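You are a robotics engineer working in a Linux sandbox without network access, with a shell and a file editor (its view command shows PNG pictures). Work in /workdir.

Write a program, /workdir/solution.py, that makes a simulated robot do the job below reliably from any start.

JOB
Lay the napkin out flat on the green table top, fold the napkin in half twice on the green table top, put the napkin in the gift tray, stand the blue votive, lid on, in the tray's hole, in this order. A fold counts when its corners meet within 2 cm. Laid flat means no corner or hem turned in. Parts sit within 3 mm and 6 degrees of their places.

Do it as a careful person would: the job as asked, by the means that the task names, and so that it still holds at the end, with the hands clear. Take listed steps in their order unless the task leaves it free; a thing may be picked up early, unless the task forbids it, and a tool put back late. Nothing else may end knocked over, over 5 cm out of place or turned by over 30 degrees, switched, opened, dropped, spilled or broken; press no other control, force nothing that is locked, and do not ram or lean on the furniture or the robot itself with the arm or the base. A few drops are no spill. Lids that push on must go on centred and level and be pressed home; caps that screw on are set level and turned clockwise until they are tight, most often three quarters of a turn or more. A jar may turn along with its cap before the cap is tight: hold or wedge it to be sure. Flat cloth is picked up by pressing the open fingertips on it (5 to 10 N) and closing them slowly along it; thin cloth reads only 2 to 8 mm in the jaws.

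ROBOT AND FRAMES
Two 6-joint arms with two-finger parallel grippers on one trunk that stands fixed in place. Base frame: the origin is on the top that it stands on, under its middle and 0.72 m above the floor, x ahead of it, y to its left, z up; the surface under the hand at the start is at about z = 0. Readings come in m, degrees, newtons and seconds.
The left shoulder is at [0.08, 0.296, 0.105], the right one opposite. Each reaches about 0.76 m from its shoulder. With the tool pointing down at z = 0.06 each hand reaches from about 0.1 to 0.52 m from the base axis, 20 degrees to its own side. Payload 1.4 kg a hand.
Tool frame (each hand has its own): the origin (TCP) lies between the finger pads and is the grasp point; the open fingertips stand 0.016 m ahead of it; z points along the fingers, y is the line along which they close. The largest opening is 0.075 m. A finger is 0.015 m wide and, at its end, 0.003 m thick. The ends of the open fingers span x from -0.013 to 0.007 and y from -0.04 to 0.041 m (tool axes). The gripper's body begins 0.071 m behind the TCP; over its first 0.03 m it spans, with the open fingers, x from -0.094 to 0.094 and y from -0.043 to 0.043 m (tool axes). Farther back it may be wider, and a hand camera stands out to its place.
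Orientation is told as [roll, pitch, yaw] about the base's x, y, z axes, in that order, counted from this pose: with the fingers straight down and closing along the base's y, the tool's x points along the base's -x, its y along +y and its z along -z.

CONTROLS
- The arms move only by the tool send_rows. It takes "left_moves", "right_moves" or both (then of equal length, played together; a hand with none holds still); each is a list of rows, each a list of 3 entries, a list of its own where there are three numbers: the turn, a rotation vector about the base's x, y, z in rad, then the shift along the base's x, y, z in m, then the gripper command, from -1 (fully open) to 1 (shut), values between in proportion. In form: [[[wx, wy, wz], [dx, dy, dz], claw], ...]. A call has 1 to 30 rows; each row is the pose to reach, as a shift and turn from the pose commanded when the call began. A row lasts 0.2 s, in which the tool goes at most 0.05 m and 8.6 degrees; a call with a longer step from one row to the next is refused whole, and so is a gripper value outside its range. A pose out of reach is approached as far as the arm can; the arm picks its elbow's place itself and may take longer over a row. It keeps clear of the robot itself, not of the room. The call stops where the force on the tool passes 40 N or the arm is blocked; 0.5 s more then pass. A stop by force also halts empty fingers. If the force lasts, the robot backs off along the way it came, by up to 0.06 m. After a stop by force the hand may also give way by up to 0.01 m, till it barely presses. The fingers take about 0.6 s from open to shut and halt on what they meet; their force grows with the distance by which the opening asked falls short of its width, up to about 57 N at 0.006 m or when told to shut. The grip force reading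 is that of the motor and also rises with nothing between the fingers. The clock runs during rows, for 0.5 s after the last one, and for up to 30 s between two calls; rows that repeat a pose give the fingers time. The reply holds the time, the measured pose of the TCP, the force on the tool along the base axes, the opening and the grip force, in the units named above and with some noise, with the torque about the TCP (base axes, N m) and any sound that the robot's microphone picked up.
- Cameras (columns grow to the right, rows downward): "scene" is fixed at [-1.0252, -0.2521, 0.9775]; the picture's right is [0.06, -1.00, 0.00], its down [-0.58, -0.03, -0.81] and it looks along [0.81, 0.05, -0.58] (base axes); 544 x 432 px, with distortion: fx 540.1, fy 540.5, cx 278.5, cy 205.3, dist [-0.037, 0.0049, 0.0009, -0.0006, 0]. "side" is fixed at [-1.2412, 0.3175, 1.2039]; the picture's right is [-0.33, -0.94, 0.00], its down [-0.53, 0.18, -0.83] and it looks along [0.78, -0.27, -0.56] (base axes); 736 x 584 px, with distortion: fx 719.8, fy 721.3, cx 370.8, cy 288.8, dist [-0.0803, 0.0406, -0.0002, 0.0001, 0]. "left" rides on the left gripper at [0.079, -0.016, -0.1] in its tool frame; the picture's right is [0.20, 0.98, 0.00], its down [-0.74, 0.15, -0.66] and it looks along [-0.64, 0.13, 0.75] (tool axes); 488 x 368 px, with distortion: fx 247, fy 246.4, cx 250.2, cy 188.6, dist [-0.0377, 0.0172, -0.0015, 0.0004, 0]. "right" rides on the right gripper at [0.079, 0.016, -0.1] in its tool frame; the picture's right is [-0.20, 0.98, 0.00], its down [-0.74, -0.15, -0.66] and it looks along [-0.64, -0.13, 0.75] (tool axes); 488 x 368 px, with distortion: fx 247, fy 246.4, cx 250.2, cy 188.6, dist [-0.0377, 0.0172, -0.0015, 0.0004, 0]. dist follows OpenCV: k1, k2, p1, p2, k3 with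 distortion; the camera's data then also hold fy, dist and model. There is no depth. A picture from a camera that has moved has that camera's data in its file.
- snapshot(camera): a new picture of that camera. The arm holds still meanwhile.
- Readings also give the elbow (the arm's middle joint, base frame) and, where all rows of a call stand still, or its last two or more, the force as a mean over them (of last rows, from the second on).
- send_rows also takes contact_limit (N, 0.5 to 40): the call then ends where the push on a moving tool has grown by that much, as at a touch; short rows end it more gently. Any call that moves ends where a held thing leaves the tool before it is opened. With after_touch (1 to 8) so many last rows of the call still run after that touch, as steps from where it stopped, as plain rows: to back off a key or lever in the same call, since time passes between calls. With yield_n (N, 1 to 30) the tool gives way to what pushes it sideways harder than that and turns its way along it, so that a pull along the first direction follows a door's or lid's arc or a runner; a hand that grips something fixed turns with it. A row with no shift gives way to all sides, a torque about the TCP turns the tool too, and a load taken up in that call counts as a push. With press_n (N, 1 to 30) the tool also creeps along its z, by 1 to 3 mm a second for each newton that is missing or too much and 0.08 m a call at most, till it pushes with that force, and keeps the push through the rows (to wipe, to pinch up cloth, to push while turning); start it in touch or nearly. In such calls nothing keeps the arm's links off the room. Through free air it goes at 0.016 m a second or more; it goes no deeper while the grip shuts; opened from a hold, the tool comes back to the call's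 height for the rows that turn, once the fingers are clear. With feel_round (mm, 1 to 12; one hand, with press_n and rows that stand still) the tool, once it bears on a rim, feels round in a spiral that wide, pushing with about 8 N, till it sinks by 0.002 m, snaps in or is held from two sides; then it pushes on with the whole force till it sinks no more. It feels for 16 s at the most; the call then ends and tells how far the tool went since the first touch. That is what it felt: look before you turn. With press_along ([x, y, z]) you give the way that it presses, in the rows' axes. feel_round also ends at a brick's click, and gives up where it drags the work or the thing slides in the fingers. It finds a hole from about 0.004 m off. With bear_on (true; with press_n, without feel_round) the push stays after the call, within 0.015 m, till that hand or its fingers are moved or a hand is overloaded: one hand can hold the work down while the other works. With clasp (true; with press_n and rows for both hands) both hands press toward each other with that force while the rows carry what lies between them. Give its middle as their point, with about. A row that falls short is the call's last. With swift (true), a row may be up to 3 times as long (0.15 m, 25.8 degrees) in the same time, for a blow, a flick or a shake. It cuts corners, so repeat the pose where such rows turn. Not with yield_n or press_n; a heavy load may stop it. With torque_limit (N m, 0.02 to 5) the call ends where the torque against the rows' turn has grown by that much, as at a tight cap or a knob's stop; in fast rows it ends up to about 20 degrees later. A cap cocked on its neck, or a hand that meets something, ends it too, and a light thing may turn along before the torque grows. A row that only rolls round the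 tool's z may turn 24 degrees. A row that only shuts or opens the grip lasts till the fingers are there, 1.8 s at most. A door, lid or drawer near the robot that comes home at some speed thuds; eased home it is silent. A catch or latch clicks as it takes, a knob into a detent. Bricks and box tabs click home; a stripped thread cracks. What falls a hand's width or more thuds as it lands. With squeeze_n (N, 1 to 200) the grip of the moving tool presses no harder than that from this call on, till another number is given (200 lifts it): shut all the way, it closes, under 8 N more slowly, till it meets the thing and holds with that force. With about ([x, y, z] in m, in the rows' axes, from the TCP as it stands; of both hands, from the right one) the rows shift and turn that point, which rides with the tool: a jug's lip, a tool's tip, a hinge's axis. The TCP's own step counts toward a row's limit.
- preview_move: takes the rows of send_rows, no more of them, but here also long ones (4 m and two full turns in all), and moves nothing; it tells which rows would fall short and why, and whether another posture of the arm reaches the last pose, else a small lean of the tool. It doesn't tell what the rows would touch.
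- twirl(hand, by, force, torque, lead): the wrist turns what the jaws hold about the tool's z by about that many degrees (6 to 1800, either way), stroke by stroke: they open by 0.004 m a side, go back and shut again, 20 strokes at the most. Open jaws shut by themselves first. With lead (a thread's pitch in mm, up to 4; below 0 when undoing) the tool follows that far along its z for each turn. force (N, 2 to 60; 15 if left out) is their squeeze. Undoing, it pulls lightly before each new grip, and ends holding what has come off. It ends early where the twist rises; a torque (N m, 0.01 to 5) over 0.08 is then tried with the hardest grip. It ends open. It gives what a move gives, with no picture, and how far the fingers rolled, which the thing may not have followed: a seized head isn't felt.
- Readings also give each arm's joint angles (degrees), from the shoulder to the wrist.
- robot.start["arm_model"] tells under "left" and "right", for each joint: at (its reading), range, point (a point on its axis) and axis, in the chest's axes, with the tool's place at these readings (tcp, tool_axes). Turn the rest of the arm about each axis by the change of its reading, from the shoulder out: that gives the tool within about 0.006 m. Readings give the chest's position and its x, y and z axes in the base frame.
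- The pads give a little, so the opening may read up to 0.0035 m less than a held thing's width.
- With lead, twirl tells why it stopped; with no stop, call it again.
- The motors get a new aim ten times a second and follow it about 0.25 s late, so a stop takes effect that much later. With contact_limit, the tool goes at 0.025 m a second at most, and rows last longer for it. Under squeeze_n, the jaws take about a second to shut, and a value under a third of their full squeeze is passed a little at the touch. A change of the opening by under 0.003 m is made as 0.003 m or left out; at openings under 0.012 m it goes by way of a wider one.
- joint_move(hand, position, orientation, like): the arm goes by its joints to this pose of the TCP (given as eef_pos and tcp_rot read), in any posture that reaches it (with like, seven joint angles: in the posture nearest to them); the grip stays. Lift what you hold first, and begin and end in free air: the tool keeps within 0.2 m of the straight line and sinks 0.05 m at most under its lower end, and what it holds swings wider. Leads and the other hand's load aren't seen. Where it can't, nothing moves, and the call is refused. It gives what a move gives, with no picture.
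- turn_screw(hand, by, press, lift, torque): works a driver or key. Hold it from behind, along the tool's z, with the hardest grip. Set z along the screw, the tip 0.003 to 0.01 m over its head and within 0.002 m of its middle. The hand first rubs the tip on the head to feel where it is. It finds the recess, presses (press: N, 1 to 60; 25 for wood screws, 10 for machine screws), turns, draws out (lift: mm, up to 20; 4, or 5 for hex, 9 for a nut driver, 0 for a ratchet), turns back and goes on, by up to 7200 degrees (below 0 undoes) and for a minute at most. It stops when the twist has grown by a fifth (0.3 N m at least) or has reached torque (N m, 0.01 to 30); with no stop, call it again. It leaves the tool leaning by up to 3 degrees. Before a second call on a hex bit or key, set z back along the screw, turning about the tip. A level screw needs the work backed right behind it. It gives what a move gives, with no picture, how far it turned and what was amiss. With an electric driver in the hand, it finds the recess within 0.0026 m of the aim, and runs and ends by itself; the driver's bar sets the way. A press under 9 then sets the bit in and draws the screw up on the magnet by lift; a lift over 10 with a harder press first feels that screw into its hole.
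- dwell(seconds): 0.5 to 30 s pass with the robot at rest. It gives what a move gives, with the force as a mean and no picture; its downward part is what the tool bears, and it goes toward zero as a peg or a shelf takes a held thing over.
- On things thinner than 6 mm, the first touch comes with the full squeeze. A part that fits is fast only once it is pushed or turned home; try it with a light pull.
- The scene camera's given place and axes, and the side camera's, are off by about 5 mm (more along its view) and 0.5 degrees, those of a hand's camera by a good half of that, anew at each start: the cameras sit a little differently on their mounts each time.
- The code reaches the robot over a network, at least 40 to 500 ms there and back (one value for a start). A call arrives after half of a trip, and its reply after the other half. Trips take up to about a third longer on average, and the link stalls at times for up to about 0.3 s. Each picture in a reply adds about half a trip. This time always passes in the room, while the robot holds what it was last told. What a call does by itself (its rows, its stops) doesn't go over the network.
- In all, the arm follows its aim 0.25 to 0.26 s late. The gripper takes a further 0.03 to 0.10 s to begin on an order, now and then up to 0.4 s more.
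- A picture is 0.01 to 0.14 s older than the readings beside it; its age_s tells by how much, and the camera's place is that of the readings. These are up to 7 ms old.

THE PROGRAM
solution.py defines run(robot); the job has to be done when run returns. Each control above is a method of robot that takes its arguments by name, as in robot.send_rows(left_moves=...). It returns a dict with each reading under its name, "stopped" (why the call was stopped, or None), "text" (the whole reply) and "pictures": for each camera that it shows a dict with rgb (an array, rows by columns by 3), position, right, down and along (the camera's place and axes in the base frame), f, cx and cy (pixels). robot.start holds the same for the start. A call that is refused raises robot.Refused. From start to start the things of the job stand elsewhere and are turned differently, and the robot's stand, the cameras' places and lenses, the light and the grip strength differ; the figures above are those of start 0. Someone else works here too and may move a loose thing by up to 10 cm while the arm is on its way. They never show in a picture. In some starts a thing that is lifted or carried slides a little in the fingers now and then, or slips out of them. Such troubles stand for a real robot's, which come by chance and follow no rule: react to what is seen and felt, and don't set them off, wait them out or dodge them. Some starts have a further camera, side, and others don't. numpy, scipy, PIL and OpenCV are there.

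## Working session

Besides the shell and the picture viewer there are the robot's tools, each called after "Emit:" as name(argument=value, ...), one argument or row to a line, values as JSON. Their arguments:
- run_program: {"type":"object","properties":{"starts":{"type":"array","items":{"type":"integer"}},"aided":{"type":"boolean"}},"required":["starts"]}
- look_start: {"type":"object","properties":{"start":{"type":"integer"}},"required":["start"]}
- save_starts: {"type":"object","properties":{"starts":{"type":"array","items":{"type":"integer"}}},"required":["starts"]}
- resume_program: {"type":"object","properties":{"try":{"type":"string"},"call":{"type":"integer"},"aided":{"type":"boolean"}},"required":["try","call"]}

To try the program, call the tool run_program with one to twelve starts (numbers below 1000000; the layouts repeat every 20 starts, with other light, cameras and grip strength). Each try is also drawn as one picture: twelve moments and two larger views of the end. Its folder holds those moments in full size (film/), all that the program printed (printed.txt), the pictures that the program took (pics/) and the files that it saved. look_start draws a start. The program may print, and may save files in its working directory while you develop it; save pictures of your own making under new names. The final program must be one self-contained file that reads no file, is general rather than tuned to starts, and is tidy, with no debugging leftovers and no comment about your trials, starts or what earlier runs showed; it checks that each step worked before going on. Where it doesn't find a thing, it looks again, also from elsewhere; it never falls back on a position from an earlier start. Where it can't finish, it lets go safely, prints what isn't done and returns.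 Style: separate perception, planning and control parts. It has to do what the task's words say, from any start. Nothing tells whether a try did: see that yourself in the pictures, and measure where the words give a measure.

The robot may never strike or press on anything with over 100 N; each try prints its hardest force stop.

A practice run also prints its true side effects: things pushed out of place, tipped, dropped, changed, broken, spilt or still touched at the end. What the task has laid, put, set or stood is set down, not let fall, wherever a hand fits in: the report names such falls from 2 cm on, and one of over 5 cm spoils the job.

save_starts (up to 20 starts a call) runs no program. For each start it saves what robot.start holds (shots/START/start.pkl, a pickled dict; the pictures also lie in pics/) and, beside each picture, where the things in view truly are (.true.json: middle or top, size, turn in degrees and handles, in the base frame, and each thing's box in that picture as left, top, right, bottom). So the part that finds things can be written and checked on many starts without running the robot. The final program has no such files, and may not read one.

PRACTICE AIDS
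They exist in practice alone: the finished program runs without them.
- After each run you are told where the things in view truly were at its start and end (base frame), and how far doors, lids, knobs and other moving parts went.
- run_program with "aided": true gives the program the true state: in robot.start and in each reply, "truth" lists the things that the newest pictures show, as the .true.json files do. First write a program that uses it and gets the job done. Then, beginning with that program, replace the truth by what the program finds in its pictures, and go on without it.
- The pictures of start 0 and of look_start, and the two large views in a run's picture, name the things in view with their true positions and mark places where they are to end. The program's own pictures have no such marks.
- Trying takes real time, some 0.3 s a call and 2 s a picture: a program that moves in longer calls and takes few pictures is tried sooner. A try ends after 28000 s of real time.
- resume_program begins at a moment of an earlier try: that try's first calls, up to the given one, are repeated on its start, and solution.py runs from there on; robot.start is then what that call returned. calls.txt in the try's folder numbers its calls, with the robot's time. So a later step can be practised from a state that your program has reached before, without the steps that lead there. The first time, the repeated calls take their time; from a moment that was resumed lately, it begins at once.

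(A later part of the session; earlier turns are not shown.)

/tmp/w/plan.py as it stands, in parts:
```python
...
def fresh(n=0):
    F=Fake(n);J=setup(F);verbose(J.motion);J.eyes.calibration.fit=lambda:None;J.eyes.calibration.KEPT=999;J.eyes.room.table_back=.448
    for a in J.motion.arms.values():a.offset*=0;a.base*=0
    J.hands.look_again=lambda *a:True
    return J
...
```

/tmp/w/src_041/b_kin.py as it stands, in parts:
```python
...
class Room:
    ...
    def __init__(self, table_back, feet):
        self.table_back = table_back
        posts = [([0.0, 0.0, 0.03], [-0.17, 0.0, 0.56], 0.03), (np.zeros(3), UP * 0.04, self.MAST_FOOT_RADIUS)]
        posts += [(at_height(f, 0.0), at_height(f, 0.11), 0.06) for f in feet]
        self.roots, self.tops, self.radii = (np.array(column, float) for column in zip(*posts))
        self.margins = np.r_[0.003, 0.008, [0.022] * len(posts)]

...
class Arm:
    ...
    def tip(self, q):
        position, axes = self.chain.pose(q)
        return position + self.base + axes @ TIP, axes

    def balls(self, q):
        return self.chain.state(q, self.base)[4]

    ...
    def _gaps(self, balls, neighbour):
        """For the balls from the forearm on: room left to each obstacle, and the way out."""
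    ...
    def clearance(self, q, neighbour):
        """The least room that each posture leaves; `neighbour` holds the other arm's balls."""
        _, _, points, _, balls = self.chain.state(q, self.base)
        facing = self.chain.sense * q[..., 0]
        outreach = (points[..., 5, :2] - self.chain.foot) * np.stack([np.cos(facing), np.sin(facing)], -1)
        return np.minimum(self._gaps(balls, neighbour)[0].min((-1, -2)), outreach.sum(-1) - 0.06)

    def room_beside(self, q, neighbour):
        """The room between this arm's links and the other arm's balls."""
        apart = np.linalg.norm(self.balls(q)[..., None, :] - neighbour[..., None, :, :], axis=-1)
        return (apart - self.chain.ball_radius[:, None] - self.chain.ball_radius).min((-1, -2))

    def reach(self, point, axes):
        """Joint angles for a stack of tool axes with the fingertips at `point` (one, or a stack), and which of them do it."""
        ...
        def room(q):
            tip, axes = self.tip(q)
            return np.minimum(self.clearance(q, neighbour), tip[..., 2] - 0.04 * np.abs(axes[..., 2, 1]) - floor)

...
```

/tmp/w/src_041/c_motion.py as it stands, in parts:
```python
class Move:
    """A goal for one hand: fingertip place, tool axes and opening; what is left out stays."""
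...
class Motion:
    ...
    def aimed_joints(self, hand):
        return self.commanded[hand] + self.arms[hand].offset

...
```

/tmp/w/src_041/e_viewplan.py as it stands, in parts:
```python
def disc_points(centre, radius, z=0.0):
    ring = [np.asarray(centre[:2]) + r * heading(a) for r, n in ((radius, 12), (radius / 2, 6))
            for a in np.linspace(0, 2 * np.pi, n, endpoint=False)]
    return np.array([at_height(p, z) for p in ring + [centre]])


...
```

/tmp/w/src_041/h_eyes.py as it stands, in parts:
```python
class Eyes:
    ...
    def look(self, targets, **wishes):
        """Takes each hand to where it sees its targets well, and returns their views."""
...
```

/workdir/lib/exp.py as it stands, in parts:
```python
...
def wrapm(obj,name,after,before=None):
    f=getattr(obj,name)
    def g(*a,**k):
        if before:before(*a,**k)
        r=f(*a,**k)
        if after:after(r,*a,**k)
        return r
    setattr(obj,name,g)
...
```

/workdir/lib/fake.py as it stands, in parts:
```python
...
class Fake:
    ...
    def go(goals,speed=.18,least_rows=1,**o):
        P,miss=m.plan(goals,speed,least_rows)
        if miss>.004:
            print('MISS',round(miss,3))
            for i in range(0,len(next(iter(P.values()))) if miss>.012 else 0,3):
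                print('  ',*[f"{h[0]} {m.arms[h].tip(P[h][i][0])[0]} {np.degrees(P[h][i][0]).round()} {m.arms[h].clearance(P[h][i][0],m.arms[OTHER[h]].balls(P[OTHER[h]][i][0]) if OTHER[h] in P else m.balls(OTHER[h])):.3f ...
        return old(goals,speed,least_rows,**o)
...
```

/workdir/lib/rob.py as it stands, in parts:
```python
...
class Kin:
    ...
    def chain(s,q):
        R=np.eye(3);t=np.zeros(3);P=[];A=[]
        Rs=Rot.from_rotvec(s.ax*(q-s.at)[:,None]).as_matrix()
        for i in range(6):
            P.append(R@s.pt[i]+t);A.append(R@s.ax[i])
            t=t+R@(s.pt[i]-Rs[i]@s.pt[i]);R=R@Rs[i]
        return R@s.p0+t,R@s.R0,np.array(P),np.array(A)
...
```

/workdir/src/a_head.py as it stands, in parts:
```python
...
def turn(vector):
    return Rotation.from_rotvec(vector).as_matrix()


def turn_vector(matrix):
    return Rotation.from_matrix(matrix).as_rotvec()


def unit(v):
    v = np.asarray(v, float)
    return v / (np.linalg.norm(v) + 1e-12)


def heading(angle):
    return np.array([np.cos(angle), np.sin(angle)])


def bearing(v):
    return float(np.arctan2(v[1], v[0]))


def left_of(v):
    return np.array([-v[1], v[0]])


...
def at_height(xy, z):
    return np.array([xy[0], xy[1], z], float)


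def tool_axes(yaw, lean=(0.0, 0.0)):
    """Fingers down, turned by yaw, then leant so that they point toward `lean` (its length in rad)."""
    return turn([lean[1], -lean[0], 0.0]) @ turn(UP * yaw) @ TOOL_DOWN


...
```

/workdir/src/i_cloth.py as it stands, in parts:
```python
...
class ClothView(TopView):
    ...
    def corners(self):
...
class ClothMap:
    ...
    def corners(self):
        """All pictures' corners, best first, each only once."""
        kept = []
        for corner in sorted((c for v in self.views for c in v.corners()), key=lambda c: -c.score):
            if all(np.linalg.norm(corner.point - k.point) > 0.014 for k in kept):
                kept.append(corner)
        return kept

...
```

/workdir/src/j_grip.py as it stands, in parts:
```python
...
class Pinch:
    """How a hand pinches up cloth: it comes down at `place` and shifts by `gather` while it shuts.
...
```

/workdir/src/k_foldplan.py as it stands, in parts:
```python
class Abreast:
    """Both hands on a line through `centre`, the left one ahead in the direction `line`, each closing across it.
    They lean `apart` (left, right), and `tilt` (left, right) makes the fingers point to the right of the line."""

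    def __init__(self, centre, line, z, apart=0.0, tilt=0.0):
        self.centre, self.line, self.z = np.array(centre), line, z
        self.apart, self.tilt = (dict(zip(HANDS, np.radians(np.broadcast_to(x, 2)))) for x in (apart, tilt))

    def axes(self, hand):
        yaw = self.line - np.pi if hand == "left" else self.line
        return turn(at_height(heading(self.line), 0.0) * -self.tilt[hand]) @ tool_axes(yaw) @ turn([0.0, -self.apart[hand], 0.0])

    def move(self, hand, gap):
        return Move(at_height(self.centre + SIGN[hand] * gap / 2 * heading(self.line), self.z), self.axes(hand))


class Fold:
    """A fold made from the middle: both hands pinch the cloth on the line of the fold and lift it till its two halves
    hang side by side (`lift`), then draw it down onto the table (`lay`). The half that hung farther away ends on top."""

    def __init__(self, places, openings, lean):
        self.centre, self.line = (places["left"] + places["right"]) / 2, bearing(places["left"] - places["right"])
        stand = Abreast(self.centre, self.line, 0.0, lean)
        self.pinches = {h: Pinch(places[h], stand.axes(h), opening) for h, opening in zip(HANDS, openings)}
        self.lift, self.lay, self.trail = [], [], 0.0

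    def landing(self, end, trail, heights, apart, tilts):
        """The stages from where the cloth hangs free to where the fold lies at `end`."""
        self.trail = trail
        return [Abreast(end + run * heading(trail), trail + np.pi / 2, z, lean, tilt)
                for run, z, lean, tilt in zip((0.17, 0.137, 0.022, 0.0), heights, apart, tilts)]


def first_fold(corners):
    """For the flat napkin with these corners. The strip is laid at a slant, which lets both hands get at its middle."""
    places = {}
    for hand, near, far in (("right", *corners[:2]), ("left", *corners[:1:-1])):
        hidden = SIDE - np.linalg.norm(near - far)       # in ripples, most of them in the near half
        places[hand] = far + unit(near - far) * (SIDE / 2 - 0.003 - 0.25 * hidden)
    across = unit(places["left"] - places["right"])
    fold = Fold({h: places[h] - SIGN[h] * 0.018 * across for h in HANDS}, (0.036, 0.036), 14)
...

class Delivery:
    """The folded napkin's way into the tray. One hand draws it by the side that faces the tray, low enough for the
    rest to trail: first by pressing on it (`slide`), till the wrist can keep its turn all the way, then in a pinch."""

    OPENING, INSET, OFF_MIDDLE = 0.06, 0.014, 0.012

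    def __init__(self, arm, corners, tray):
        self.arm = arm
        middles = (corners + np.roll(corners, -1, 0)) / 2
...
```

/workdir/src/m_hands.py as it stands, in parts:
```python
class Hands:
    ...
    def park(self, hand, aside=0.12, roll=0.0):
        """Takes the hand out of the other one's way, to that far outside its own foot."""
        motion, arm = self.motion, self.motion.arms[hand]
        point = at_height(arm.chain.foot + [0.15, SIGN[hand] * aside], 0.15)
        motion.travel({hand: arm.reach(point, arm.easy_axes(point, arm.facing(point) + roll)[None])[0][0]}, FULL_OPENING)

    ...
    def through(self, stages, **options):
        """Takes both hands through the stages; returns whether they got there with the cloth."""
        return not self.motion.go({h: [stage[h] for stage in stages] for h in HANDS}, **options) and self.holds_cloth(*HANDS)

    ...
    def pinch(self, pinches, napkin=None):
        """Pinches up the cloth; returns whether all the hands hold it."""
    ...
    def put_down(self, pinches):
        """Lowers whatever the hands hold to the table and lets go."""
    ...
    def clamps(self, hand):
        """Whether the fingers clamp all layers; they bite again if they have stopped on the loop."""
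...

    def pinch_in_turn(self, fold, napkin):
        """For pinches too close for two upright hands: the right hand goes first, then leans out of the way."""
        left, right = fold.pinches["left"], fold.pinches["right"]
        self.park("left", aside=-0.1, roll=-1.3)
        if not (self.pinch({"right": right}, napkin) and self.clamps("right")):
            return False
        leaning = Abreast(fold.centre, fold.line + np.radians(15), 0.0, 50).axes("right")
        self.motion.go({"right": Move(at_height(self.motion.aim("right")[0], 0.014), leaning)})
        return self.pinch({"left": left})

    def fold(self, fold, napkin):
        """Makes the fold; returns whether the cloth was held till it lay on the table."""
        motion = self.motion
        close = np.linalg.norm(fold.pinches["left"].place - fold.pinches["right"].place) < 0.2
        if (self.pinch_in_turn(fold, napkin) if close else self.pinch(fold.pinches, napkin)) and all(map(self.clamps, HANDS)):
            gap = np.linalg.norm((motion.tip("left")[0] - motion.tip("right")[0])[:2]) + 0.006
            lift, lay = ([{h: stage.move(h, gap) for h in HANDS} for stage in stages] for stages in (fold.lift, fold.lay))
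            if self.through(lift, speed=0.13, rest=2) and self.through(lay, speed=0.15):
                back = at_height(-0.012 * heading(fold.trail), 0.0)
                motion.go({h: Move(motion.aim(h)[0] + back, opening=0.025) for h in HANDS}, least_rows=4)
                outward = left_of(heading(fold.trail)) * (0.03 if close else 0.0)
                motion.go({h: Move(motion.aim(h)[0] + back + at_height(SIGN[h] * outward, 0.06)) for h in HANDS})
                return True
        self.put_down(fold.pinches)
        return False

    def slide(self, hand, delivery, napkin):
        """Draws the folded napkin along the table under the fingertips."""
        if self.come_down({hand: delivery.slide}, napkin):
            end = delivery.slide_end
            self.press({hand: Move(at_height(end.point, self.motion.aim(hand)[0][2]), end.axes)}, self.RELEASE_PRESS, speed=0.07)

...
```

```bash
cd /workdir; cat /tmp/w/plan.py | head -30; cat > /tmp/w/sc.py <<'E'
import sys;sys.path.insert(0,'/tmp/w')
from plan import *
J=fresh();m=J.motion;A=m.arms
def ax(line,yaw,tilt,apart,h):
    return turn(at_height(heading(line),0)*-R(tilt))@turn(at_height(heading(line+np.pi/2),0)*SIGN[h]*R(apart))@tool_axes(yaw)
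def test(tag,c,line,gap,z,tl,tr,al=0,ar=0,rturn=True):
    q={};s=tag
    for h,t,a in((L,tl,al),(Rr,tr,ar)):
        yaw=line-np.pi if h==L or rturn else line
        p=at_height(np.array(c)+SIGN[h]*gap/2*heading(line),z[h==Rr] if isinstance(z,tuple) else z)
        qq,ok=A[h].reach(p,ax(line,yaw,t,a,h)[None]);q[h]=qq[0];s+=f" | {h[0]} {ok[0]} {np.degrees(qq[0]).round().astype(int).tolist()} cl {A[h].clearance(qq[0],None):.3f}"
    print(s,'room %.3f'%A[L].room_beside(q[L],A[Rr].balls(q[Rr])))
for sl in (0,18,-18):
  line=np.pi+R(sl);print('slant',sl)
  for t,ar in((50,0),(60,0),(55,8),(55,15)):test(f'wait {t} {ar}',[.215,0],line,.115,(.004,.014),0,t,0,ar)
line=np.pi
for tl,tr in((0,55),(-10,50),(-15,45),(-25,35)):
  test(f'top {tl} {tr}',[.215,.06],line,.12,.17,tl,tr)
  test(f'end {tl} {tr}',[.215,-.11],line,.12,.014,tl,tr)
for y in(-.11,-.05,0):
  for tl in(10,20,30):test(f'rel {y} {tl}',[.215,y],line,.12,.014,tl,0)
E
python /tmp/w/sc.py
```

```text
"""plans on saved surveys, played on the kinematic fake"""
import sys;sys.path.insert(0,'/workdir/lib')
import os;os.chdir('/tmp/w')
from x import *
from fake import *
from cview import FE
def fresh(n=0):
    F=Fake(n);J=setup(F);verbose(J.motion);J.eyes.calibration.fit=lambda:None;J.eyes.calibration.KEPT=999;J.eyes.room.table_back=.448
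    for a in J.motion.arms.values():a.offset*=0;a.base*=0
    J.hands.look_again=lambda *a:True
    return J
def maps(run):
    S=load_shots(run);tags=[]
    for s in S:
        if s['tag'] not in tags and s['tag'][:1]=='s' and s['tag'][1:].isdigit():tags.append(s['tag'])
    for t in tags:
        M=ClothMap([.2,0],.4,FE.open_table)
        for s in S:
            if s['tag']==t:M.add(view_of(s))
        yield t,M
if __name__=='__main__':
    open('log.txt','w')
    for run in sys.argv[1:]:
        for t,M in maps(run):
            J=fresh();t0=time.time();sp=best_spread(M,J.motion.arms,[]);log('==',run,t,'area %.2f'%(M.area/SIDE**2),'plan %.1fs'%(time.time()-t0))
            if sp:J.hands.spread(sp,M)
            else:log('none')
    print(''.join(l for l in open('log.txt') if 'OK' not in l))
slant 0
wait 50 0 | l True [65, 17, 109, 54, 90, 65] cl 0.012 | r True [32, 12, 134, 2, 50, 44] cl -0.021 room -0.005
wait 60 0 | l True [65, 17, 109, 54, 90, 65] cl 0.012 | r True [29, 15, 141, -16, 41, 48] cl -0.022 room 0.004
wait 55 8 | l True [65, 17, 109, 54, 90, 65] cl 0.012 | r True [29, 19, 128, 7, 39, 38] cl -0.050 room 0.014
wait 55 15 | l True [65, 17, 109, 54, 90, 65] cl 0.012 | r True [29, 25, 119, 20, 35, 29] cl -0.065 room 0.022
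slant 18
wait 50 0 | l True [65, 18, 108, 54, 90, 83] cl 0.025 | r True [34, 23, 116, 23, 43, 24] cl -0.064 room -0.005
wait 60 0 | l True [65, 18, 108, 54, 90, 83] cl 0.025 | r True [31, 26, 120, 13, 33, 25] cl -0.062 room 0.004
wait 55 8 | l True [65, 18, 108, 54, 90, 83] cl 0.025 | r True [32, 32, 106, 35, 35, 14] cl -0.079 room 0.014
wait 55 15 | l True [65, 18, 108, 54, 90, 83] cl 0.025 | r True [33, 39, 95, 51, 34, 4] cl -0.080 room 0.022
slant -18
wait 50 0 | l True [65, 16, 110, 53, 90, 47] cl 0.025 | r True [33, 1, 150, -13, 61, 63] cl -0.007 room -0.005
wait 60 0 | l True [65, 16, 110, 53, 90, 47] cl 0.025 | r True [31, 6, 157, -36, 55, 66] cl -0.022 room 0.004
wait 55 8 | l True [65, 16, 110, 53, 90, 47] cl 0.025 | r True [29, 8, 147, -16, 49, 59] cl -0.016 room 0.014
wait 55 15 | l True [65, 16, 110, 53, 90, 47] cl 0.025 | r True [27, 13, 141, -7, 42, 52] cl -0.019 room 0.022
top 0 55 | l False [60, 2, 88, 86, 90, 60] cl 0.079 | r True [39, 3, 110, 25, 51, 55] cl -0.015 room -0.011
end 0 55 | l True [72, 38, 75, 67, 90, 72] cl 0.057 | r True [9, 9, 138, 20, 36, 15] cl -0.034 room -0.000
top -10 50 | l True [57, -6, 97, 80, 85, 57] cl 0.087 | r True [41, 5, 104, 33, 54, 53] cl -0.017 room 0.006
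end -10 50 | l True [70, 29, 91, 51, 87, 70] cl 0.047 | r True [11, 7, 137, 23, 41, 17] cl -0.038 room 0.006
top -15 45 | l True [55, -10, 102, 76, 81, 56] cl 0.092 | r True [42, 7, 98, 41, 58, 52] cl -0.018 room 0.006
end -15 45 | l True [69, 25, 98, 43, 85, 70] cl 0.040 | r True [13, 6, 135, 26, 47, 19] cl -0.037 room 0.006
top -25 35 | l True [50, -18, 110, 68, 74, 53] cl 0.102 | r True [45, 13, 86, 55, 66, 51] cl -0.019 room 0.006
end -25 35 | l True [68, 18, 111, 27, 81, 70] cl 0.024 | r True [18, 4, 131, 32, 57, 22] cl -0.036 room 0.006
rel -0.11 10 | l True [73, 50, 55, 84, 93, 73] cl 0.047 | r True [36, 14, 111, 55, 90, 36] cl -0.029 room -0.052
rel -0.11 20 | l False [74, 70, 32, 86, 95, 75] cl -0.014 | r True [36, 14, 111, 55, 90, 36] cl -0.029 room -0.008
rel -0.11 30 | l False [75, 83, 32, 86, 98, 77] cl -0.133 | r True [36, 14, 111, 55, 90, 36] cl -0.029 room -0.027
rel -0.05 10 | l True [70, 35, 81, 73, 93, 71] cl 0.037 | r True [44, 22, 100, 58, 90, 44] cl -0.024 room -0.052
rel -0.05 20 | l False [72, 46, 66, 86, 96, 73] cl 0.035 | r True [44, 22, 100, 58, 90, 44] cl -0.024 room -0.030
rel -0.05 30 | l False [73, 63, 32, 86, 99, 75] cl 0.013 | r True [44, 22, 100, 58, 90, 44] cl -0.024 room -0.022
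rel 0 10 | l True [68, 25, 97, 67, 94, 68] cl 0.019 | r True [49, 30, 89, 62, 90, 49] cl -0.020 room -0.052
rel 0 20 | l True [69, 34, 85, 79, 97, 70] cl 0.020 | r True [49, 30, 89, 62, 90, 49] cl -0.020 room -0.034
rel 0 30 | l False [71, 44, 72, 86, 100, 73] cl 0.019 | r True [49, 30, 89, 62, 90, 49] cl -0.020 room -0.013
```

```bash
cd /workdir; cat >> /tmp/w/sc.py <<'E'
print()
def why(c,line,gap,z,tl,tr,al=0,ar=0,rturn=True):
    B={}
    for h,t,a in((L,tl,al),(Rr,tr,ar)):
        yaw=line-np.pi if h==L or rturn else line
        p=at_height(np.array(c)+SIGN[h]*gap/2*heading(line),z)
        qq,ok=A[h].reach(p,ax(line,yaw,t,a,h)[None]);B[h]=A[h].balls(qq[0]);g=A[h]._gaps(B[h],None)[0];i=np.unravel_index(g.argmin(),g.shape);print(h,'ball',i[0]+4,'obst',i[1],g.min().round(3),B[h][i[0]+4])
    r=A[L].chain.ball_radius;D=cdist(B[L],B[Rr])-r[:,None]-r
    for k in np.argsort(D,None)[:4]:print('  ',np.unravel_index(k,D.shape),D.flat[k].round(3))
why([.215,0],np.pi,.12,.014,0,55);why([.215,0],np.pi,.12,.014,0,55,rturn=False);print(A[L].room.table_back)
E
python /tmp/w/sc.py | tail -14
```

```text
left ball 16 obst 3 0.019 [0.07  0.    0.136]
right ball 7 obst 1 -0.023 [ 0.359 -0.125  0.153]
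   (np.int64(12), np.int64(16)) -0.0
   (np.int64(14), np.int64(16)) 0.02
   (np.int64(14), np.int64(11)) 0.022
   (np.int64(14), np.int64(17)) 0.024
left ball 16 obst 3 0.019 [0.07  0.    0.136]
right ball 11 obst 0 -0.016 [ 0.25  -0.088  0.012]
   (np.int64(15), np.int64(14)) -0.02
   (np.int64(14), np.int64(14)) -0.019
   (np.int64(14), np.int64(15)) -0.018
   (np.int64(14), np.int64(12)) -0.007
0.448
```

```bash
cd /workdir; cat > /tmp/w/sc.py <<'E'
import sys;sys.path.insert(0,'/tmp/w')
from plan import *
J=fresh();m=J.motion;A=m.arms
def ax(line,yaw,tilt,apart,h):
    return turn(at_height(heading(line),0)*-R(tilt))@turn(at_height(heading(line+np.pi/2),0)*SIGN[h]*R(apart))@tool_axes(yaw)
def test(tag,c,line,gap,z,tl,tr,al=0,ar=0):
    q={};s=tag;B={}
    for h,t,a in((L,tl,al),(Rr,tr,ar)):
        yaw=line if h==L else line-np.pi
        p=at_height(np.array(c)+SIGN[h]*gap/2*heading(line),z[h==Rr] if isinstance(z,tuple) else z)
        qq,ok=A[h].reach(p,ax(line,yaw,t,a,h)[None]);q[h]=qq[0];B[h]=A[h].balls(qq[0]);g=A[h]._gaps(B[h],None)[0];i=np.unravel_index(g.argmin(),g.shape)
        s+=f" | {h[0]} {int(ok[0])} {np.degrees(qq[0]).round().astype(int).tolist()} cl {g.min():.3f} b{i[0]+4}o{i[1]}"
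    r=A[L].chain.ball_radius;D=cdist(B[L],B[Rr])-r[:,None]-r
    print(s,'room %.3f'%D.min(),*np.unravel_index(D.argmin(),D.shape))
for sl in (0,-6):
  line=np.pi+R(sl);print('slant',sl)
  test('first',[.205,0],line,.12,.004,0,0)
  for t,ar in((30,0),(35,0),(40,0),(45,0),(35,6)):test(f'wait {t} {ar}',[.205,0],line,.12,(.004,.014),0,t,0,ar)
  for tl,tr in((0,40),(-5,35),(-10,30)):
    test(f'top {tl} {tr}',[.195,.06],line,.12,.17,tl,tr)
    test(f'end {tl} {tr}',[.195,-.11],line,.12,.014,tl,tr)
E
python /tmp/w/sc.py
```

```text
slant 0
first | l 1 [82, 12, 116, 52, 90, -98] cl 0.006 b14o3 | r 1 [51, 29, 92, 59, 90, 51] cl -0.009 b7o1 room -0.040 17 16
wait 30 0 | l 1 [82, 12, 116, 52, 90, -98] cl 0.006 b14o3 | r 1 [40, 12, 120, 27, 68, 44] cl -0.014 b7o1 room 0.006 16 11
wait 35 0 | l 1 [82, 12, 116, 52, 90, -98] cl 0.006 b14o3 | r 1 [38, 11, 124, 21, 63, 44] cl -0.014 b7o1 room 0.006 16 11
wait 40 0 | l 1 [82, 12, 116, 52, 90, -98] cl 0.006 b14o3 | r 1 [37, 10, 128, 15, 59, 44] cl -0.014 b7o1 room 0.006 16 11
wait 45 0 | l 1 [82, 12, 116, 52, 90, -98] cl 0.006 b14o3 | r 1 [35, 10, 132, 8, 54, 44] cl -0.013 b7o1 room 0.008 16 11
wait 35 6 | l 1 [82, 12, 116, 52, 90, -98] cl 0.006 b14o3 | r 1 [37, 16, 119, 28, 59, 40] cl -0.035 b7o1 room 0.013 16 11
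top 0 40 | l 0 [82, -5, 95, 86, 90, -98] cl 0.058 b13o2 | r 1 [46, 6, 96, 47, 63, 53] cl 0.003 b7o1 room 0.004 11 16
end 0 40 | l 1 [85, 33, 83, 64, 90, -95] cl 0.015 b14o3 | r 1 [17, 1, 138, 28, 52, 22] cl -0.016 b7o1 room 0.011 11 16
top -5 35 | l 1 [82, -10, 100, 85, 89, -98] cl 0.059 b13o2 | r 1 [47, 9, 90, 54, 67, 53] cl 0.003 b7o1 room 0.011 16 11
end -5 35 | l 1 [85, 29, 91, 56, 90, -95] cl 0.008 b14o3 | r 1 [20, 0, 136, 31, 57, 24] cl -0.015 b7o1 room 0.011 16 11
top -10 30 | l 1 [81, -15, 104, 81, 88, -99] cl 0.061 b13o2 | r 1 [49, 13, 83, 60, 71, 53] cl 0.003 b7o1 room 0.011 16 11
end -10 30 | l 1 [85, 24, 98, 48, 89, -95] cl 0.002 b14o3 | r 1 [23, 0, 133, 34, 63, 26] cl -0.015 b7o1 room 0.011 16 11
slant -6
first | l 1 [81, 9, 119, 52, 90, -105] cl -0.003 b13o3 | r 1 [50, 27, 95, 58, 90, 56] cl -0.009 b7o1 room -0.040 17 16
wait 30 0 | l 1 [81, 9, 119, 52, 90, -105] cl -0.003 b13o3 | r 1 [40, 9, 124, 24, 70, 50] cl -0.003 b7o1 room 0.006 16 11
wait 35 0 | l 1 [81, 9, 119, 52, 90, -105] cl -0.003 b13o3 | r 1 [38, 8, 129, 17, 66, 50] cl -0.002 b7o1 room 0.006 16 11
wait 40 0 | l 1 [81, 9, 119, 52, 90, -105] cl -0.003 b13o3 | r 1 [36, 7, 133, 10, 62, 50] cl 0.000 b7o1 room 0.006 16 11
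wait 45 0 | l 1 [81, 9, 119, 52, 90, -105] cl -0.003 b13o3 | r 1 [35, 7, 137, 3, 58, 51] cl 0.001 b12o0 room 0.008 16 11
wait 35 6 | l 1 [81, 9, 119, 52, 90, -105] cl -0.003 b13o3 | r 1 [36, 12, 124, 23, 60, 46] cl -0.023 b7o1 room 0.013 16 11
top 0 40 | l 0 [82, -7, 97, 86, 90, -104] cl 0.056 b13o2 | r 1 [46, 2, 101, 43, 67, 59] cl 0.017 b7o1 room 0.002 11 16
end 0 40 | l 1 [85, 31, 87, 62, 90, -101] cl 0.011 b14o3 | r 1 [16, -3, 142, 24, 53, 27] cl -0.003 b7o1 room 0.011 11 16
top -5 35 | l 1 [81, -12, 101, 86, 89, -105] cl 0.059 b13o2 | r 1 [47, 6, 95, 51, 70, 59] cl 0.015 b7o1 room 0.011 11 16
end -5 35 | l 1 [85, 26, 94, 55, 89, -101] cl 0.005 b14o3 | r 1 [18, -4, 139, 28, 59, 29] cl -0.004 b7o1 room 0.011 11 16
top -10 30 | l 1 [79, -17, 106, 81, 87, -106] cl 0.063 b13o2 | r 1 [49, 9, 88, 58, 73, 59] cl 0.014 b7o1 room 0.011 11 16
end -10 30 | l 1 [84, 22, 101, 47, 88, -102] cl 0.000 b14o3 | r 1 [21, -3, 137, 32, 64, 31] cl -0.004 b7o1 room 0.011 16 11
```

```bash
cd /workdir; cp -r src /tmp/w/src_042; python - <<'E'
import re
p='src/k_foldplan.py';s=open(p).read()
i=s.index('class Delivery')
new='''class Abreast:
    """Both hands on a line through `centre`, the left one ahead in the direction `line`, each closing across it.
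    They lean `apart` (left, right), and `tilt` (left, right) makes the fingers point to the right of the line.
    With their cameras turned `inward`, hands that differ in tilt can be close together without leaning apart."""

    def __init__(self, centre, line, z, apart=0.0, tilt=0.0, inward=False):
        self.centre, self.line, self.z, self.inward = np.array(centre), line, z, inward
        self.apart, self.tilt = (dict(zip(HANDS, np.radians(np.broadcast_to(x, 2)))) for x in (apart, tilt))

    def axes(self, hand):
        along = at_height(heading(self.line), 0.0)
        yaw = self.line - np.pi * ((hand == "left") != self.inward)
        return turn(-self.tilt[hand] * along) @ turn(SIGN[hand] * self.apart[hand] * np.cross(UP, along)) @ tool_axes(yaw)

    def move(self, hand, gap):
        return Move(at_height(self.centre + SIGN[hand] * gap / 2 * heading(self.line), self.z), self.axes(hand))


class Fold:
    """A fold made from the middle: both hands pinch the cloth on the line of the fold and lift it till its two halves
    hang side by side (`lift`), then draw it down onto the table (`lay`). The half on the trailing side ends on top."""

    def __init__(self, places, opening, apart, inward=False):
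        self.centre, self.line = (places["left"] + places["right"]) / 2, bearing(places["left"] - places["right"])
        self.inward = inward
        stand = Abreast(self.centre, self.line, 0.0, apart, 0.0, inward)
        self.pinches = {h: Pinch(places[h], stand.axes(h), opening) for h in HANDS}
        self.lift, self.lay, self.trail = [], [], 0.0

    def landing(self, end, trail, heights, apart, tilts):
        """The stages from where the cloth hangs free to where the fold lies at `end`."""
        self.trail = trail
        return [Abreast(end + run * heading(trail), trail + np.pi / 2, z, apart, tilt, self.inward)
                for run, z, tilt in zip((0.17, 0.137, 0.022, 0.0), heights, tilts)]


def first_fold(corners):
    """For the flat napkin with these corners. The strip is laid with its open side away from the robot."""
    places = {}
    for hand, near, far in (("right", *corners[:2]), ("left", *corners[:1:-1])):
        hidden = SIDE - np.linalg.norm(near - far)       # in ripples, most of them in the near half
        places[hand] = far + unit(near - far) * (SIDE / 2 - 0.003 - 0.25 * hidden)
    across = unit(places["left"] - places["right"])
    fold = Fold({h: places[h] - SIGN[h] * 0.018 * across for h in HANDS}, 0.036, 14)
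    top, *fold.lay = fold.landing(np.array([0.13, 0.0]), np.radians(-3), (0.16, 0.125, 0.025, 0.012), 14, (37, 34, 26, 24))
    fold.lift = [Abreast(fold.centre, fold.line, 0.1, 14), Abreast([0.26, 0.0], (fold.line + top.line) / 2, 0.165, 14, 17), top]
    return fold


def second_fold(corners):
    """For the strip with these corners. The right hand takes its open side, and the fold is laid toward the right."""
    near, far = corners[::3].mean(0), corners[1:3].mean(0)
    across = unit(near - far)
    along = -left_of(across)
    places = {"right": far + 0.025 * across + 0.002 * along, "left": near - 0.016 * across + 0.004 * along}
    fold = Fold(places, 0.038, (0, -4), inward=True)
    top, *fold.lay = fold.landing(np.array([0.187, -0.11]), np.radians(86), (0.17, 0.125, 0.027, 0.014), 0,
                                  ((-8, 32), (-5, 35), (0, 40), (0, 42)))
    fold.lift = [Abreast(fold.centre, fold.line, 0.09, (0, -2), (-3, 37), True), top]
    return fold


'''
open(p,'w').write(new+s[i:])
p='src/m_hands.py';s=open(p).read()
a=s.index('    def pinch_in_turn');b=s.index('    def slide')
new='''    def pinch_in_turn(self, fold, napkin):
        """For pinches too close for two upright hands: the right hand goes first, then tilts out of the way."""
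        left, right = fold.pinches["left"], fold.pinches["right"]
        self.park("left", aside=-0.1, roll=-1.6)
        if not (self.pinch({"right": right}, napkin) and self.clamps("right")):
            return False
        tilted = Abreast(fold.centre, fold.line, 0.0, -2, 42, fold.inward).axes("right")
        self.motion.go({"right": Move(at_height(self.motion.aim("right")[0], 0.014), tilted)})
        return self.pinch({"left": left})

    def fold(self, fold, napkin):
        """Makes the fold; returns whether the cloth was held till it lay on the table."""
        motion = self.motion
        if (self.pinch_in_turn(fold, napkin) if fold.inward else self.pinch(fold.pinches, napkin)) and all(map(self.clamps, HANDS)):
            gap = np.linalg.norm((motion.tip("left")[0] - motion.tip("right")[0])[:2]) + (0.002 if fold.inward else 0.006)
            lift, lay = ([{h: stage.move(h, gap) for h in HANDS} for stage in stages] for stages in (fold.lift, fold.lay))
            if self.through(lift, speed=0.13, rest=2) and self.through(lay, speed=0.15):
                back = at_height(-heading(fold.trail), 0.0)
                motion.go({h: Move(motion.aim(h)[0] + 0.012 * back, opening=0.025) for h in HANDS}, least_rows=4)
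                motion.go({h: [Move(motion.aim(h)[0] + 0.025 * back + UP * z) for z in (0.003, 0.06)] for h in HANDS}, speed=0.1)
                return True
        self.put_down(fold.pinches)
        return False

'''
open(p,'w').write(s[:a]+new+s[b:])
p='src/b_kin.py';s=open(p).read()
s=s.replace("(np.zeros(3), UP * 0.04, self.MAST_FOOT_RADIUS)]","(np.zeros(3), UP * 0.025, self.MAST_FOOT_RADIUS)]")
open(p,'w').write(s)
E
cat > /tmp/w/plan2.py <<'E'
import sys;sys.path.insert(0,'/tmp/w')
from plan import *
open('log.txt','w')
J=fresh();m,H=J.motion,J.hands
def rect(c,a,l,w):return np.array([np.array(c)+sx*w/2*heading(a)+sy*l/2*heading(a+np.pi/2) for sx,sy in((-1,-1),(1,-1),(1,1),(-1,1))])
def room():return m.arms[L].room_beside(m.aimed_joints(L),m.balls(Rr))
def th(r,st,**k):
    log('   at',*[f"{h[0]} {mm(m.aim(h)[0])} dev {np.degrees(np.linalg.norm(turn_vector(st[-1][h].axes@m.aim(h)[1].T))):.0f}" for h in HANDS],'room %.3f'%room())
wrapm(H,'through',th)
wrapm(H,'pinch',lambda r,ps,*a:log('   dev',[np.degrees(turn_vector(p.axes.T@m.aim(h)[1])).round(1) for h,p in ps.items()],'room %.3f'%room()))
for da,dx in ((0,0),(.06,.008),(-.06,-.008)):
    H.fold(first_fold(rect([.22,0],da,.32,.315)),True)
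    J.eyes.look({h:disc_points([.22,SIGN[h]*.08],.1) for h in HANDS})
    H.fold(second_fold(rect([.198+dx,-.004],R(-3)+da/2,.322,.16)),True)
    J.eyes.look({h:disc_points([.22,SIGN[h]*.08],.1) for h in HANDS})
print(open('log.txt').read())
E
python /tmp/w/plan2.py
```

```text
FOLD t0 #0
   pinch l t8 #3 [224, 142] lean -14 yaw -90 tip [224, 135, 8] 0.0015 OK
   pinch r t8 #3 [224, -142] lean -14 yaw 90 tip [224, -135, 8] 0.0015 OK
   dev [array([0., 0., 0.]), array([-0.,  0., -0.])] room 0.102
   at l [307, 129, 160] dev 0 r [293, -146, 160] dev 0 room 0.115
   at l [137, 137, 12] dev 20 r [123, -137, 12] dev 26 room 0.008
 fold done True t18 #7
FOLD t27 #11
   pinch r t36 #15 [253, -5] lean -4 yaw -4 tip [256, -5, 6] 0.0015 OK
   dev [array([ 0.,  0., -0.])] room 0.073
   pinch l t45 #19 [134, 3] lean 0 yaw 176 tip [134, 3, 6] 0.0015 OK
   dev [array([-0.1,  0.4, -0. ])] room 0.008
   at l [137, 64, 170] dev 0 r [261, 55, 170] dev 0 room 0.014
   at l [125, -106, 14] dev 0 r [249, -114, 14] dev 1 room 0.013
 fold done True t54 #23
FOLD t57 #26
   pinch l t66 #29 [215, 142] lean -14 yaw -87 tip [216, 135, 8] 0.0015 OK
   pinch r t66 #29 [232, -142] lean -14 yaw 93 tip [232, -134, 8] 0.0015 OK
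   dev [array([0., 0., 0.]), array([-0.,  0., -0.])] room 0.102
   at l [307, 129, 160] dev 0 r [293, -146, 160] dev 0 room 0.115
   at l [137, 137, 12] dev 20 r [123, -137, 12] dev 26 room 0.008
 fold done True t76 #33
FOLD t84 #37
   pinch r t93 #41 [261, -3] lean -4 yaw -2 tip [264, -3, 6] 0.0015 OK
   dev [array([ 0.,  0., -0.])] room 0.075
   pinch l t102 #45 [142, 1] lean 0 yaw 178 tip [142, 1, 6] 0.0015 OK
   dev [array([-0.1,  0.6, -0.1])] room 0.008
   at l [137, 64, 170] dev 0 r [261, 55, 170] dev 0 room 0.014
   at l [125, -106, 14] dev 0 r [249, -114, 14] dev 1 room 0.013
 fold done True t111 #49
FOLD t114 #52
   pinch l t124 #55 [232, 142] lean -14 yaw -93 tip [232, 134, 8] 0.0015 OK
   pinch r t124 #55 [215, -142] lean -14 yaw 87 tip [216, -135, 8] 0.0015 OK
   dev [array([0., 0., 0.]), array([-0.,  0., -0.])] room 0.102
   at l [307, 129, 160] dev 0 r [293, -146, 160] dev 0 room 0.115
   at l [137, 137, 12] dev 20 r [123, -137, 12] dev 26 room 0.008
 fold done True t132 #59
FOLD t141 #63
   pinch r t150 #67 [245, -7] lean -4 yaw -6 tip [248, -7, 6] 0.0015 OK
   dev [array([ 0.,  0., -0.])] room 0.070
   pinch l t159 #71 [127, 5] lean 0 yaw 174 tip [127, 5, 6] 0.0015 OK
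   dev [array([-2. , -0.5, -3.3])] room 0.008
   at l [137, 64, 170] dev 0 r [261, 55, 170] dev 0 room 0.014
   at l [125, -106, 14] dev 0 r [249, -114, 14] dev 1 room 0.013
 fold done True t168 #75
```

```bash
cd /workdir; cat > /tmp/w/sc.py <<'E'
import sys;sys.path.insert(0,'/tmp/w')
from plan import *
J=fresh();m=J.motion;A=m.arms
for gap in(.274,.25):
 for ap in (14,7,0):
  for x in(.12,.13,.14,.15,.16):
    ok=[]
    for t in range(-10,45,3):
        mv=Abreast([x,0],np.pi/2,.012,ap,t).move(L,gap);q,r=A[L].reach(mv.point,mv.axes[None])
        B=A[L].balls(q[0]);g=A[L]._gaps(B,None)[0];i=np.unravel_index(g.argmin(),g.shape)
        if r[0] and g.min()>-.001:ok.append(t)
        elif ok and t==ok[-1]+3:why=(r[0],i[0]+4,i[1],np.degrees(q[0]).round())
    print(gap,ap,x,ok[:1],ok[-1:],why)
E
python /tmp/w/sc.py
```

```text
Traceback (most recent call last):
  File "/tmp/w/sc.py", line 13, in <module>
    print(gap,ap,x,ok[:1],ok[-1:],why)
                                  ^^^
NameError: name 'why' is not defined
```

```bash
cd /workdir; sed -i 's/^for gap in/why=None\nfor gap in/' /tmp/w/sc.py; python /tmp/w/sc.py
```

```text
0.274 14 0.12 [] [] None
0.274 14 0.13 [] [] None
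0.274 14 0.14 [-10] [-10] (np.True_, np.int64(16), np.int64(4), array([ 57., -17., 141.,  48.,  77., -31.]))
0.274 14 0.15 [-10] [-4] (np.True_, np.int64(16), np.int64(4), array([ 60., -20., 142.,  46.,  82., -29.]))
0.274 14 0.16 [-10] [2] (np.True_, np.int64(16), np.int64(4), array([ 62., -22., 144.,  43.,  88., -28.]))
0.274 7 0.12 [] [] (np.True_, np.int64(16), np.int64(4), array([ 62., -22., 144.,  43.,  88., -28.]))
0.274 7 0.13 [-10] [-10] (np.True_, np.int64(16), np.int64(4), array([ 63., -12., 137.,  51.,  81., -26.]))
0.274 7 0.14 [-10] [-4] (np.True_, np.int64(16), np.int64(4), array([ 65., -14., 138.,  49.,  86., -24.]))
0.274 7 0.15 [-10] [-1] (np.True_, np.int64(16), np.int64(4), array([ 65., -14., 139.,  48.,  89., -25.]))
0.274 7 0.16 [-10] [5] (np.True_, np.int64(16), np.int64(4), array([ 68., -16., 140.,  46.,  95., -23.]))
0.274 0 0.12 [-10] [-7] (np.True_, np.int64(16), np.int64(4), array([ 70.,  -7., 134.,  54.,  86., -20.]))
0.274 0 0.13 [-10] [-4] (np.True_, np.int64(16), np.int64(4), array([ 70.,  -7., 134.,  54.,  89., -20.]))
0.274 0 0.14 [-10] [2] (np.True_, np.int64(16), np.int64(4), array([ 73.,  -9., 135.,  52.,  95., -17.]))
0.274 0 0.15 [-10] [8] (np.True_, np.int64(16), np.int64(4), array([ 75.,  -9., 137.,  50., 101., -15.]))
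0.274 0 0.16 [-10] [11] (np.True_, np.int64(16), np.int64(4), array([ 75.,  -9., 137.,  48., 104., -16.]))
0.25 14 0.12 [] [] (np.True_, np.int64(16), np.int64(4), array([ 75.,  -9., 137.,  48., 104., -16.]))
0.25 14 0.13 [] [] (np.True_, np.int64(16), np.int64(4), array([ 75.,  -9., 137.,  48., 104., -16.]))
0.25 14 0.14 [-10] [-7] (np.True_, np.int64(16), np.int64(4), array([ 62., -17., 140.,  46.,  80., -27.]))
0.25 14 0.15 [-10] [-1] (np.True_, np.int64(16), np.int64(4), array([ 64., -19., 142.,  43.,  86., -26.]))
0.25 14 0.16 [-10] [5] (np.True_, np.int64(16), np.int64(4), array([ 67., -20., 144.,  41.,  92., -25.]))
0.25 7 0.12 [-10] [-10] (np.True_, np.int64(16), np.int64(4), array([ 67., -10., 136.,  51.,  81., -22.]))
0.25 7 0.13 [-10] [-4] (np.True_, np.int64(16), np.int64(4), array([ 69., -12., 137.,  49.,  87., -20.]))
0.25 7 0.14 [-10] [-1] (np.True_, np.int64(16), np.int64(4), array([ 69., -12., 137.,  48.,  89., -21.]))
0.25 7 0.15 [-10] [5] (np.True_, np.int64(16), np.int64(4), array([ 72., -14., 139.,  46.,  95., -19.]))
0.25 7 0.16 [-10] [11] (np.True_, np.int64(16), np.int64(4), array([ 74., -14., 140.,  43., 101., -18.]))
0.25 0 0.12 [-10] [-1] (np.True_, np.int64(16), np.int64(4), array([ 76.,  -6., 133.,  53.,  92., -14.]))
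0.25 0 0.13 [-10] [5] (np.True_, np.int64(16), np.int64(4), array([ 78.,  -7., 134.,  51.,  98., -12.]))
0.25 0 0.14 [-10] [8] (np.True_, np.int64(16), np.int64(4), array([ 78.,  -7., 135.,  50., 101., -12.]))
0.25 0 0.15 [-10] [14] (np.True_, np.int64(16), np.int64(4), array([ 80.,  -7., 136.,  48., 107., -10.]))
0.25 0 0.16 [-10] [17] (np.True_, np.int64(16), np.int64(4), array([ 80.,  -7., 136.,  47., 110., -10.]))
```

```bash
cd /workdir; cat > /tmp/w/sc.py <<'E'
import sys;sys.path.insert(0,'/tmp/w')
from plan import *
J=fresh();m=J.motion;A=m.arms
def test(tag,st,gap,z=None):
    s=tag;B={}
    for h in HANDS:
        mv=st.move(h,gap)
        if z:mv.point[2]=z[h==Rr]
        qq,ok=A[h].reach(mv.point,mv.axes[None]);B[h]=A[h].balls(qq[0]);g=A[h]._gaps(B[h],None)[0];i=np.unravel_index(g.argmin(),g.shape)
        s+=f" | {h[0]} {int(ok[0])} {np.degrees(qq[0]).round().astype(int).tolist()} cl {g.min():.3f} b{i[0]+4}o{i[1]}"
    r=A[L].chain.ball_radius;D=cdist(B[L],B[Rr])-r[:,None]-r
    print(s,'room %.3f'%D.min(),*np.unravel_index(D.argmin(),D.shape))
if __name__=='__main__':
 for sl,c in ((18,[.218,-.028]),(10,[.225,-.02])):
  line=np.pi+R(sl);print('slant',sl)
  for lam in(6,10,14):
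    test(f'first {lam}',Abreast(c,line,.004,(lam,-lam),0,True),.12)
    for t in(30,42):test(f'wait {t}',Abreast(c,line,0,(lam,-lam),(0,t),True),.12,(.004,.014))
 for lam in (6,10,14):
   for tr in(80,90):
    test(f'top {lam} {tr}',Abreast(np.array([.195,-.11])+.17*heading(R(tr)),R(tr+90),.17,(lam,-lam),(-5,35),True),.12)
    test(f'end {lam} {tr}',Abreast([.195,-.11],R(tr+90),.014,(lam,-lam),(0,42),True),.12)
E
python /tmp/w/sc.py
```

```text
slant 18
first 6 | l 1 [83, 25, 99, 57, 96, -79] cl 0.001 b14o3 | r 1 [52, 26, 96, 53, 93, 33] cl 0.002 b7o1 room -0.039 16 17
wait 30 | l 1 [83, 25, 99, 57, 96, -79] cl 0.001 b14o3 | r 1 [38, 16, 115, 32, 65, 26] cl -0.034 b7o1 room 0.009 11 16
wait 42 | l 1 [83, 25, 99, 57, 96, -79] cl 0.001 b14o3 | r 1 [33, 16, 121, 23, 52, 24] cl -0.046 b7o1 room 0.007 11 16
first 10 | l 1 [85, 27, 98, 57, 100, -77] cl -0.005 b14o3 | r 1 [53, 23, 101, 48, 96, 34] cl 0.016 b7o1 room -0.031 16 17
wait 30 | l 1 [85, 27, 98, 57, 100, -77] cl -0.005 b14o3 | r 1 [39, 12, 120, 27, 67, 28] cl -0.020 b7o1 room 0.004 11 16
wait 42 | l 1 [85, 27, 98, 57, 100, -77] cl -0.005 b14o3 | r 1 [34, 12, 126, 16, 54, 28] cl -0.032 b7o1 room 0.001 11 16
first 14 | l 1 [87, 28, 98, 58, 104, -75] cl -0.011 b14o3 | r 1 [54, 20, 105, 44, 98, 35] cl 0.030 b7o1 room -0.022 16 17
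wait 30 | l 1 [87, 28, 98, 58, 104, -75] cl -0.011 b14o3 | r 1 [40, 9, 124, 21, 69, 30] cl -0.006 b7o1 room -0.001 11 16
wait 42 | l 1 [87, 28, 98, 58, 104, -75] cl -0.011 b14o3 | r 1 [34, 9, 131, 10, 56, 31] cl -0.017 b7o1 room -0.004 11 16
slant 10
first 6 | l 1 [82, 20, 106, 54, 96, -88] cl 0.003 b14o3 | r 1 [50, 27, 95, 54, 94, 40] cl -0.009 b7o1 room -0.039 16 17
wait 30 | l 1 [82, 20, 106, 54, 96, -88] cl 0.003 b14o3 | r 1 [38, 14, 118, 28, 67, 34] cl -0.031 b7o1 room 0.009 11 16
wait 42 | l 1 [82, 20, 106, 54, 96, -88] cl 0.003 b14o3 | r 1 [33, 13, 125, 16, 55, 33] cl -0.037 b7o1 room 0.007 11 16
first 10 | l 1 [84, 21, 106, 53, 100, -86] cl -0.004 b14o3 | r 1 [51, 24, 99, 50, 97, 41] cl 0.006 b7o1 room -0.031 16 17
wait 30 | l 1 [84, 21, 106, 53, 100, -86] cl -0.004 b14o3 | r 1 [39, 11, 122, 23, 70, 36] cl -0.016 b7o1 room 0.004 11 16
wait 42 | l 1 [84, 21, 106, 53, 100, -86] cl -0.004 b14o3 | r 1 [33, 10, 130, 10, 58, 36] cl -0.022 b7o1 room 0.001 11 16
first 14 | l 1 [86, 22, 107, 53, 104, -84] cl -0.011 b14o3 | r 1 [53, 21, 103, 46, 99, 42] cl 0.020 b7o1 room -0.022 16 17
wait 30 | l 1 [86, 22, 107, 53, 104, -84] cl -0.011 b14o3 | r 1 [40, 8, 126, 18, 73, 38] cl -0.001 b7o1 room -0.001 11 16
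wait 42 | l 1 [86, 22, 107, 53, 104, -84] cl -0.011 b14o3 | r 1 [34, 7, 134, 5, 61, 39] cl -0.007 b7o1 room -0.004 11 16
top 6 80 | l 1 [77, -14, 104, 83, 94, -113] cl 0.077 b13o2 | r 1 [46, 4, 96, 47, 77, 62] cl 0.014 b7o1 room 0.003 11 16
end 6 80 | l 1 [88, 28, 92, 58, 96, -102] cl 0.008 b14o3 | r 1 [15, -13, 151, 14, 56, 36] cl 0.006 b12o0 room 0.003 11 16
top 6 90 | l 1 [86, -10, 102, 84, 96, -94] cl 0.048 b13o2 | r 1 [49, 5, 95, 49, 73, 56] cl 0.025 b7o1 room 0.003 11 16
end 6 90 | l 1 [88, 33, 84, 62, 96, -92] cl 0.014 b14o3 | r 1 [17, -5, 145, 19, 53, 26] cl 0.005 b7o1 room 0.003 11 16
top 10 80 | l 1 [80, -15, 106, 81, 98, -110] cl 0.070 b13o2 | r 1 [48, 2, 99, 44, 81, 64] cl 0.025 b13o1 room -0.003 11 16
end 10 80 | l 1 [89, 28, 94, 56, 100, -101] cl 0.000 b14o3 | r 1 [17, -17, 155, 10, 59, 40] cl 0.007 b12o0 room -0.002 11 16
top 10 90 | l 1 [89, -11, 103, 83, 100, -91] cl 0.041 b13o2 | r 1 [51, 3, 98, 46, 77, 58] cl 0.040 b7o1 room -0.003 11 16
end 10 90 | l 1 [90, 34, 85, 61, 100, -90] cl 0.008 b14o3 | r 1 [18, -10, 149, 14, 55, 30] cl 0.007 b12o0 room -0.002 11 16
top 14 80 | l 1 [83, -16, 108, 79, 102, -107] cl 0.065 b13o2 | r 1 [50, 0, 101, 42, 86, 66] cl 0.032 b13o1 room -0.007 11 16
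end 14 80 | l 1 [91, 28, 95, 55, 104, -99] cl -0.007 b14o3 | r 1 [19, -21, 158, 7, 63, 43] cl 0.007 b12o0 room -0.007 11 16
top 14 90 | l 1 [92, -11, 104, 82, 104, -87] cl 0.035 b13o2 | r 1 [53, 0, 100, 43, 82, 60] cl 0.056 b7o1 room -0.007 11 16
end 14 90 | l 1 [91, 34, 86, 61, 104, -89] cl 0.003 b14o3 | r 1 [19, -14, 153, 10, 57, 33] cl 0.007 b12o0 room -0.007 11 16
```

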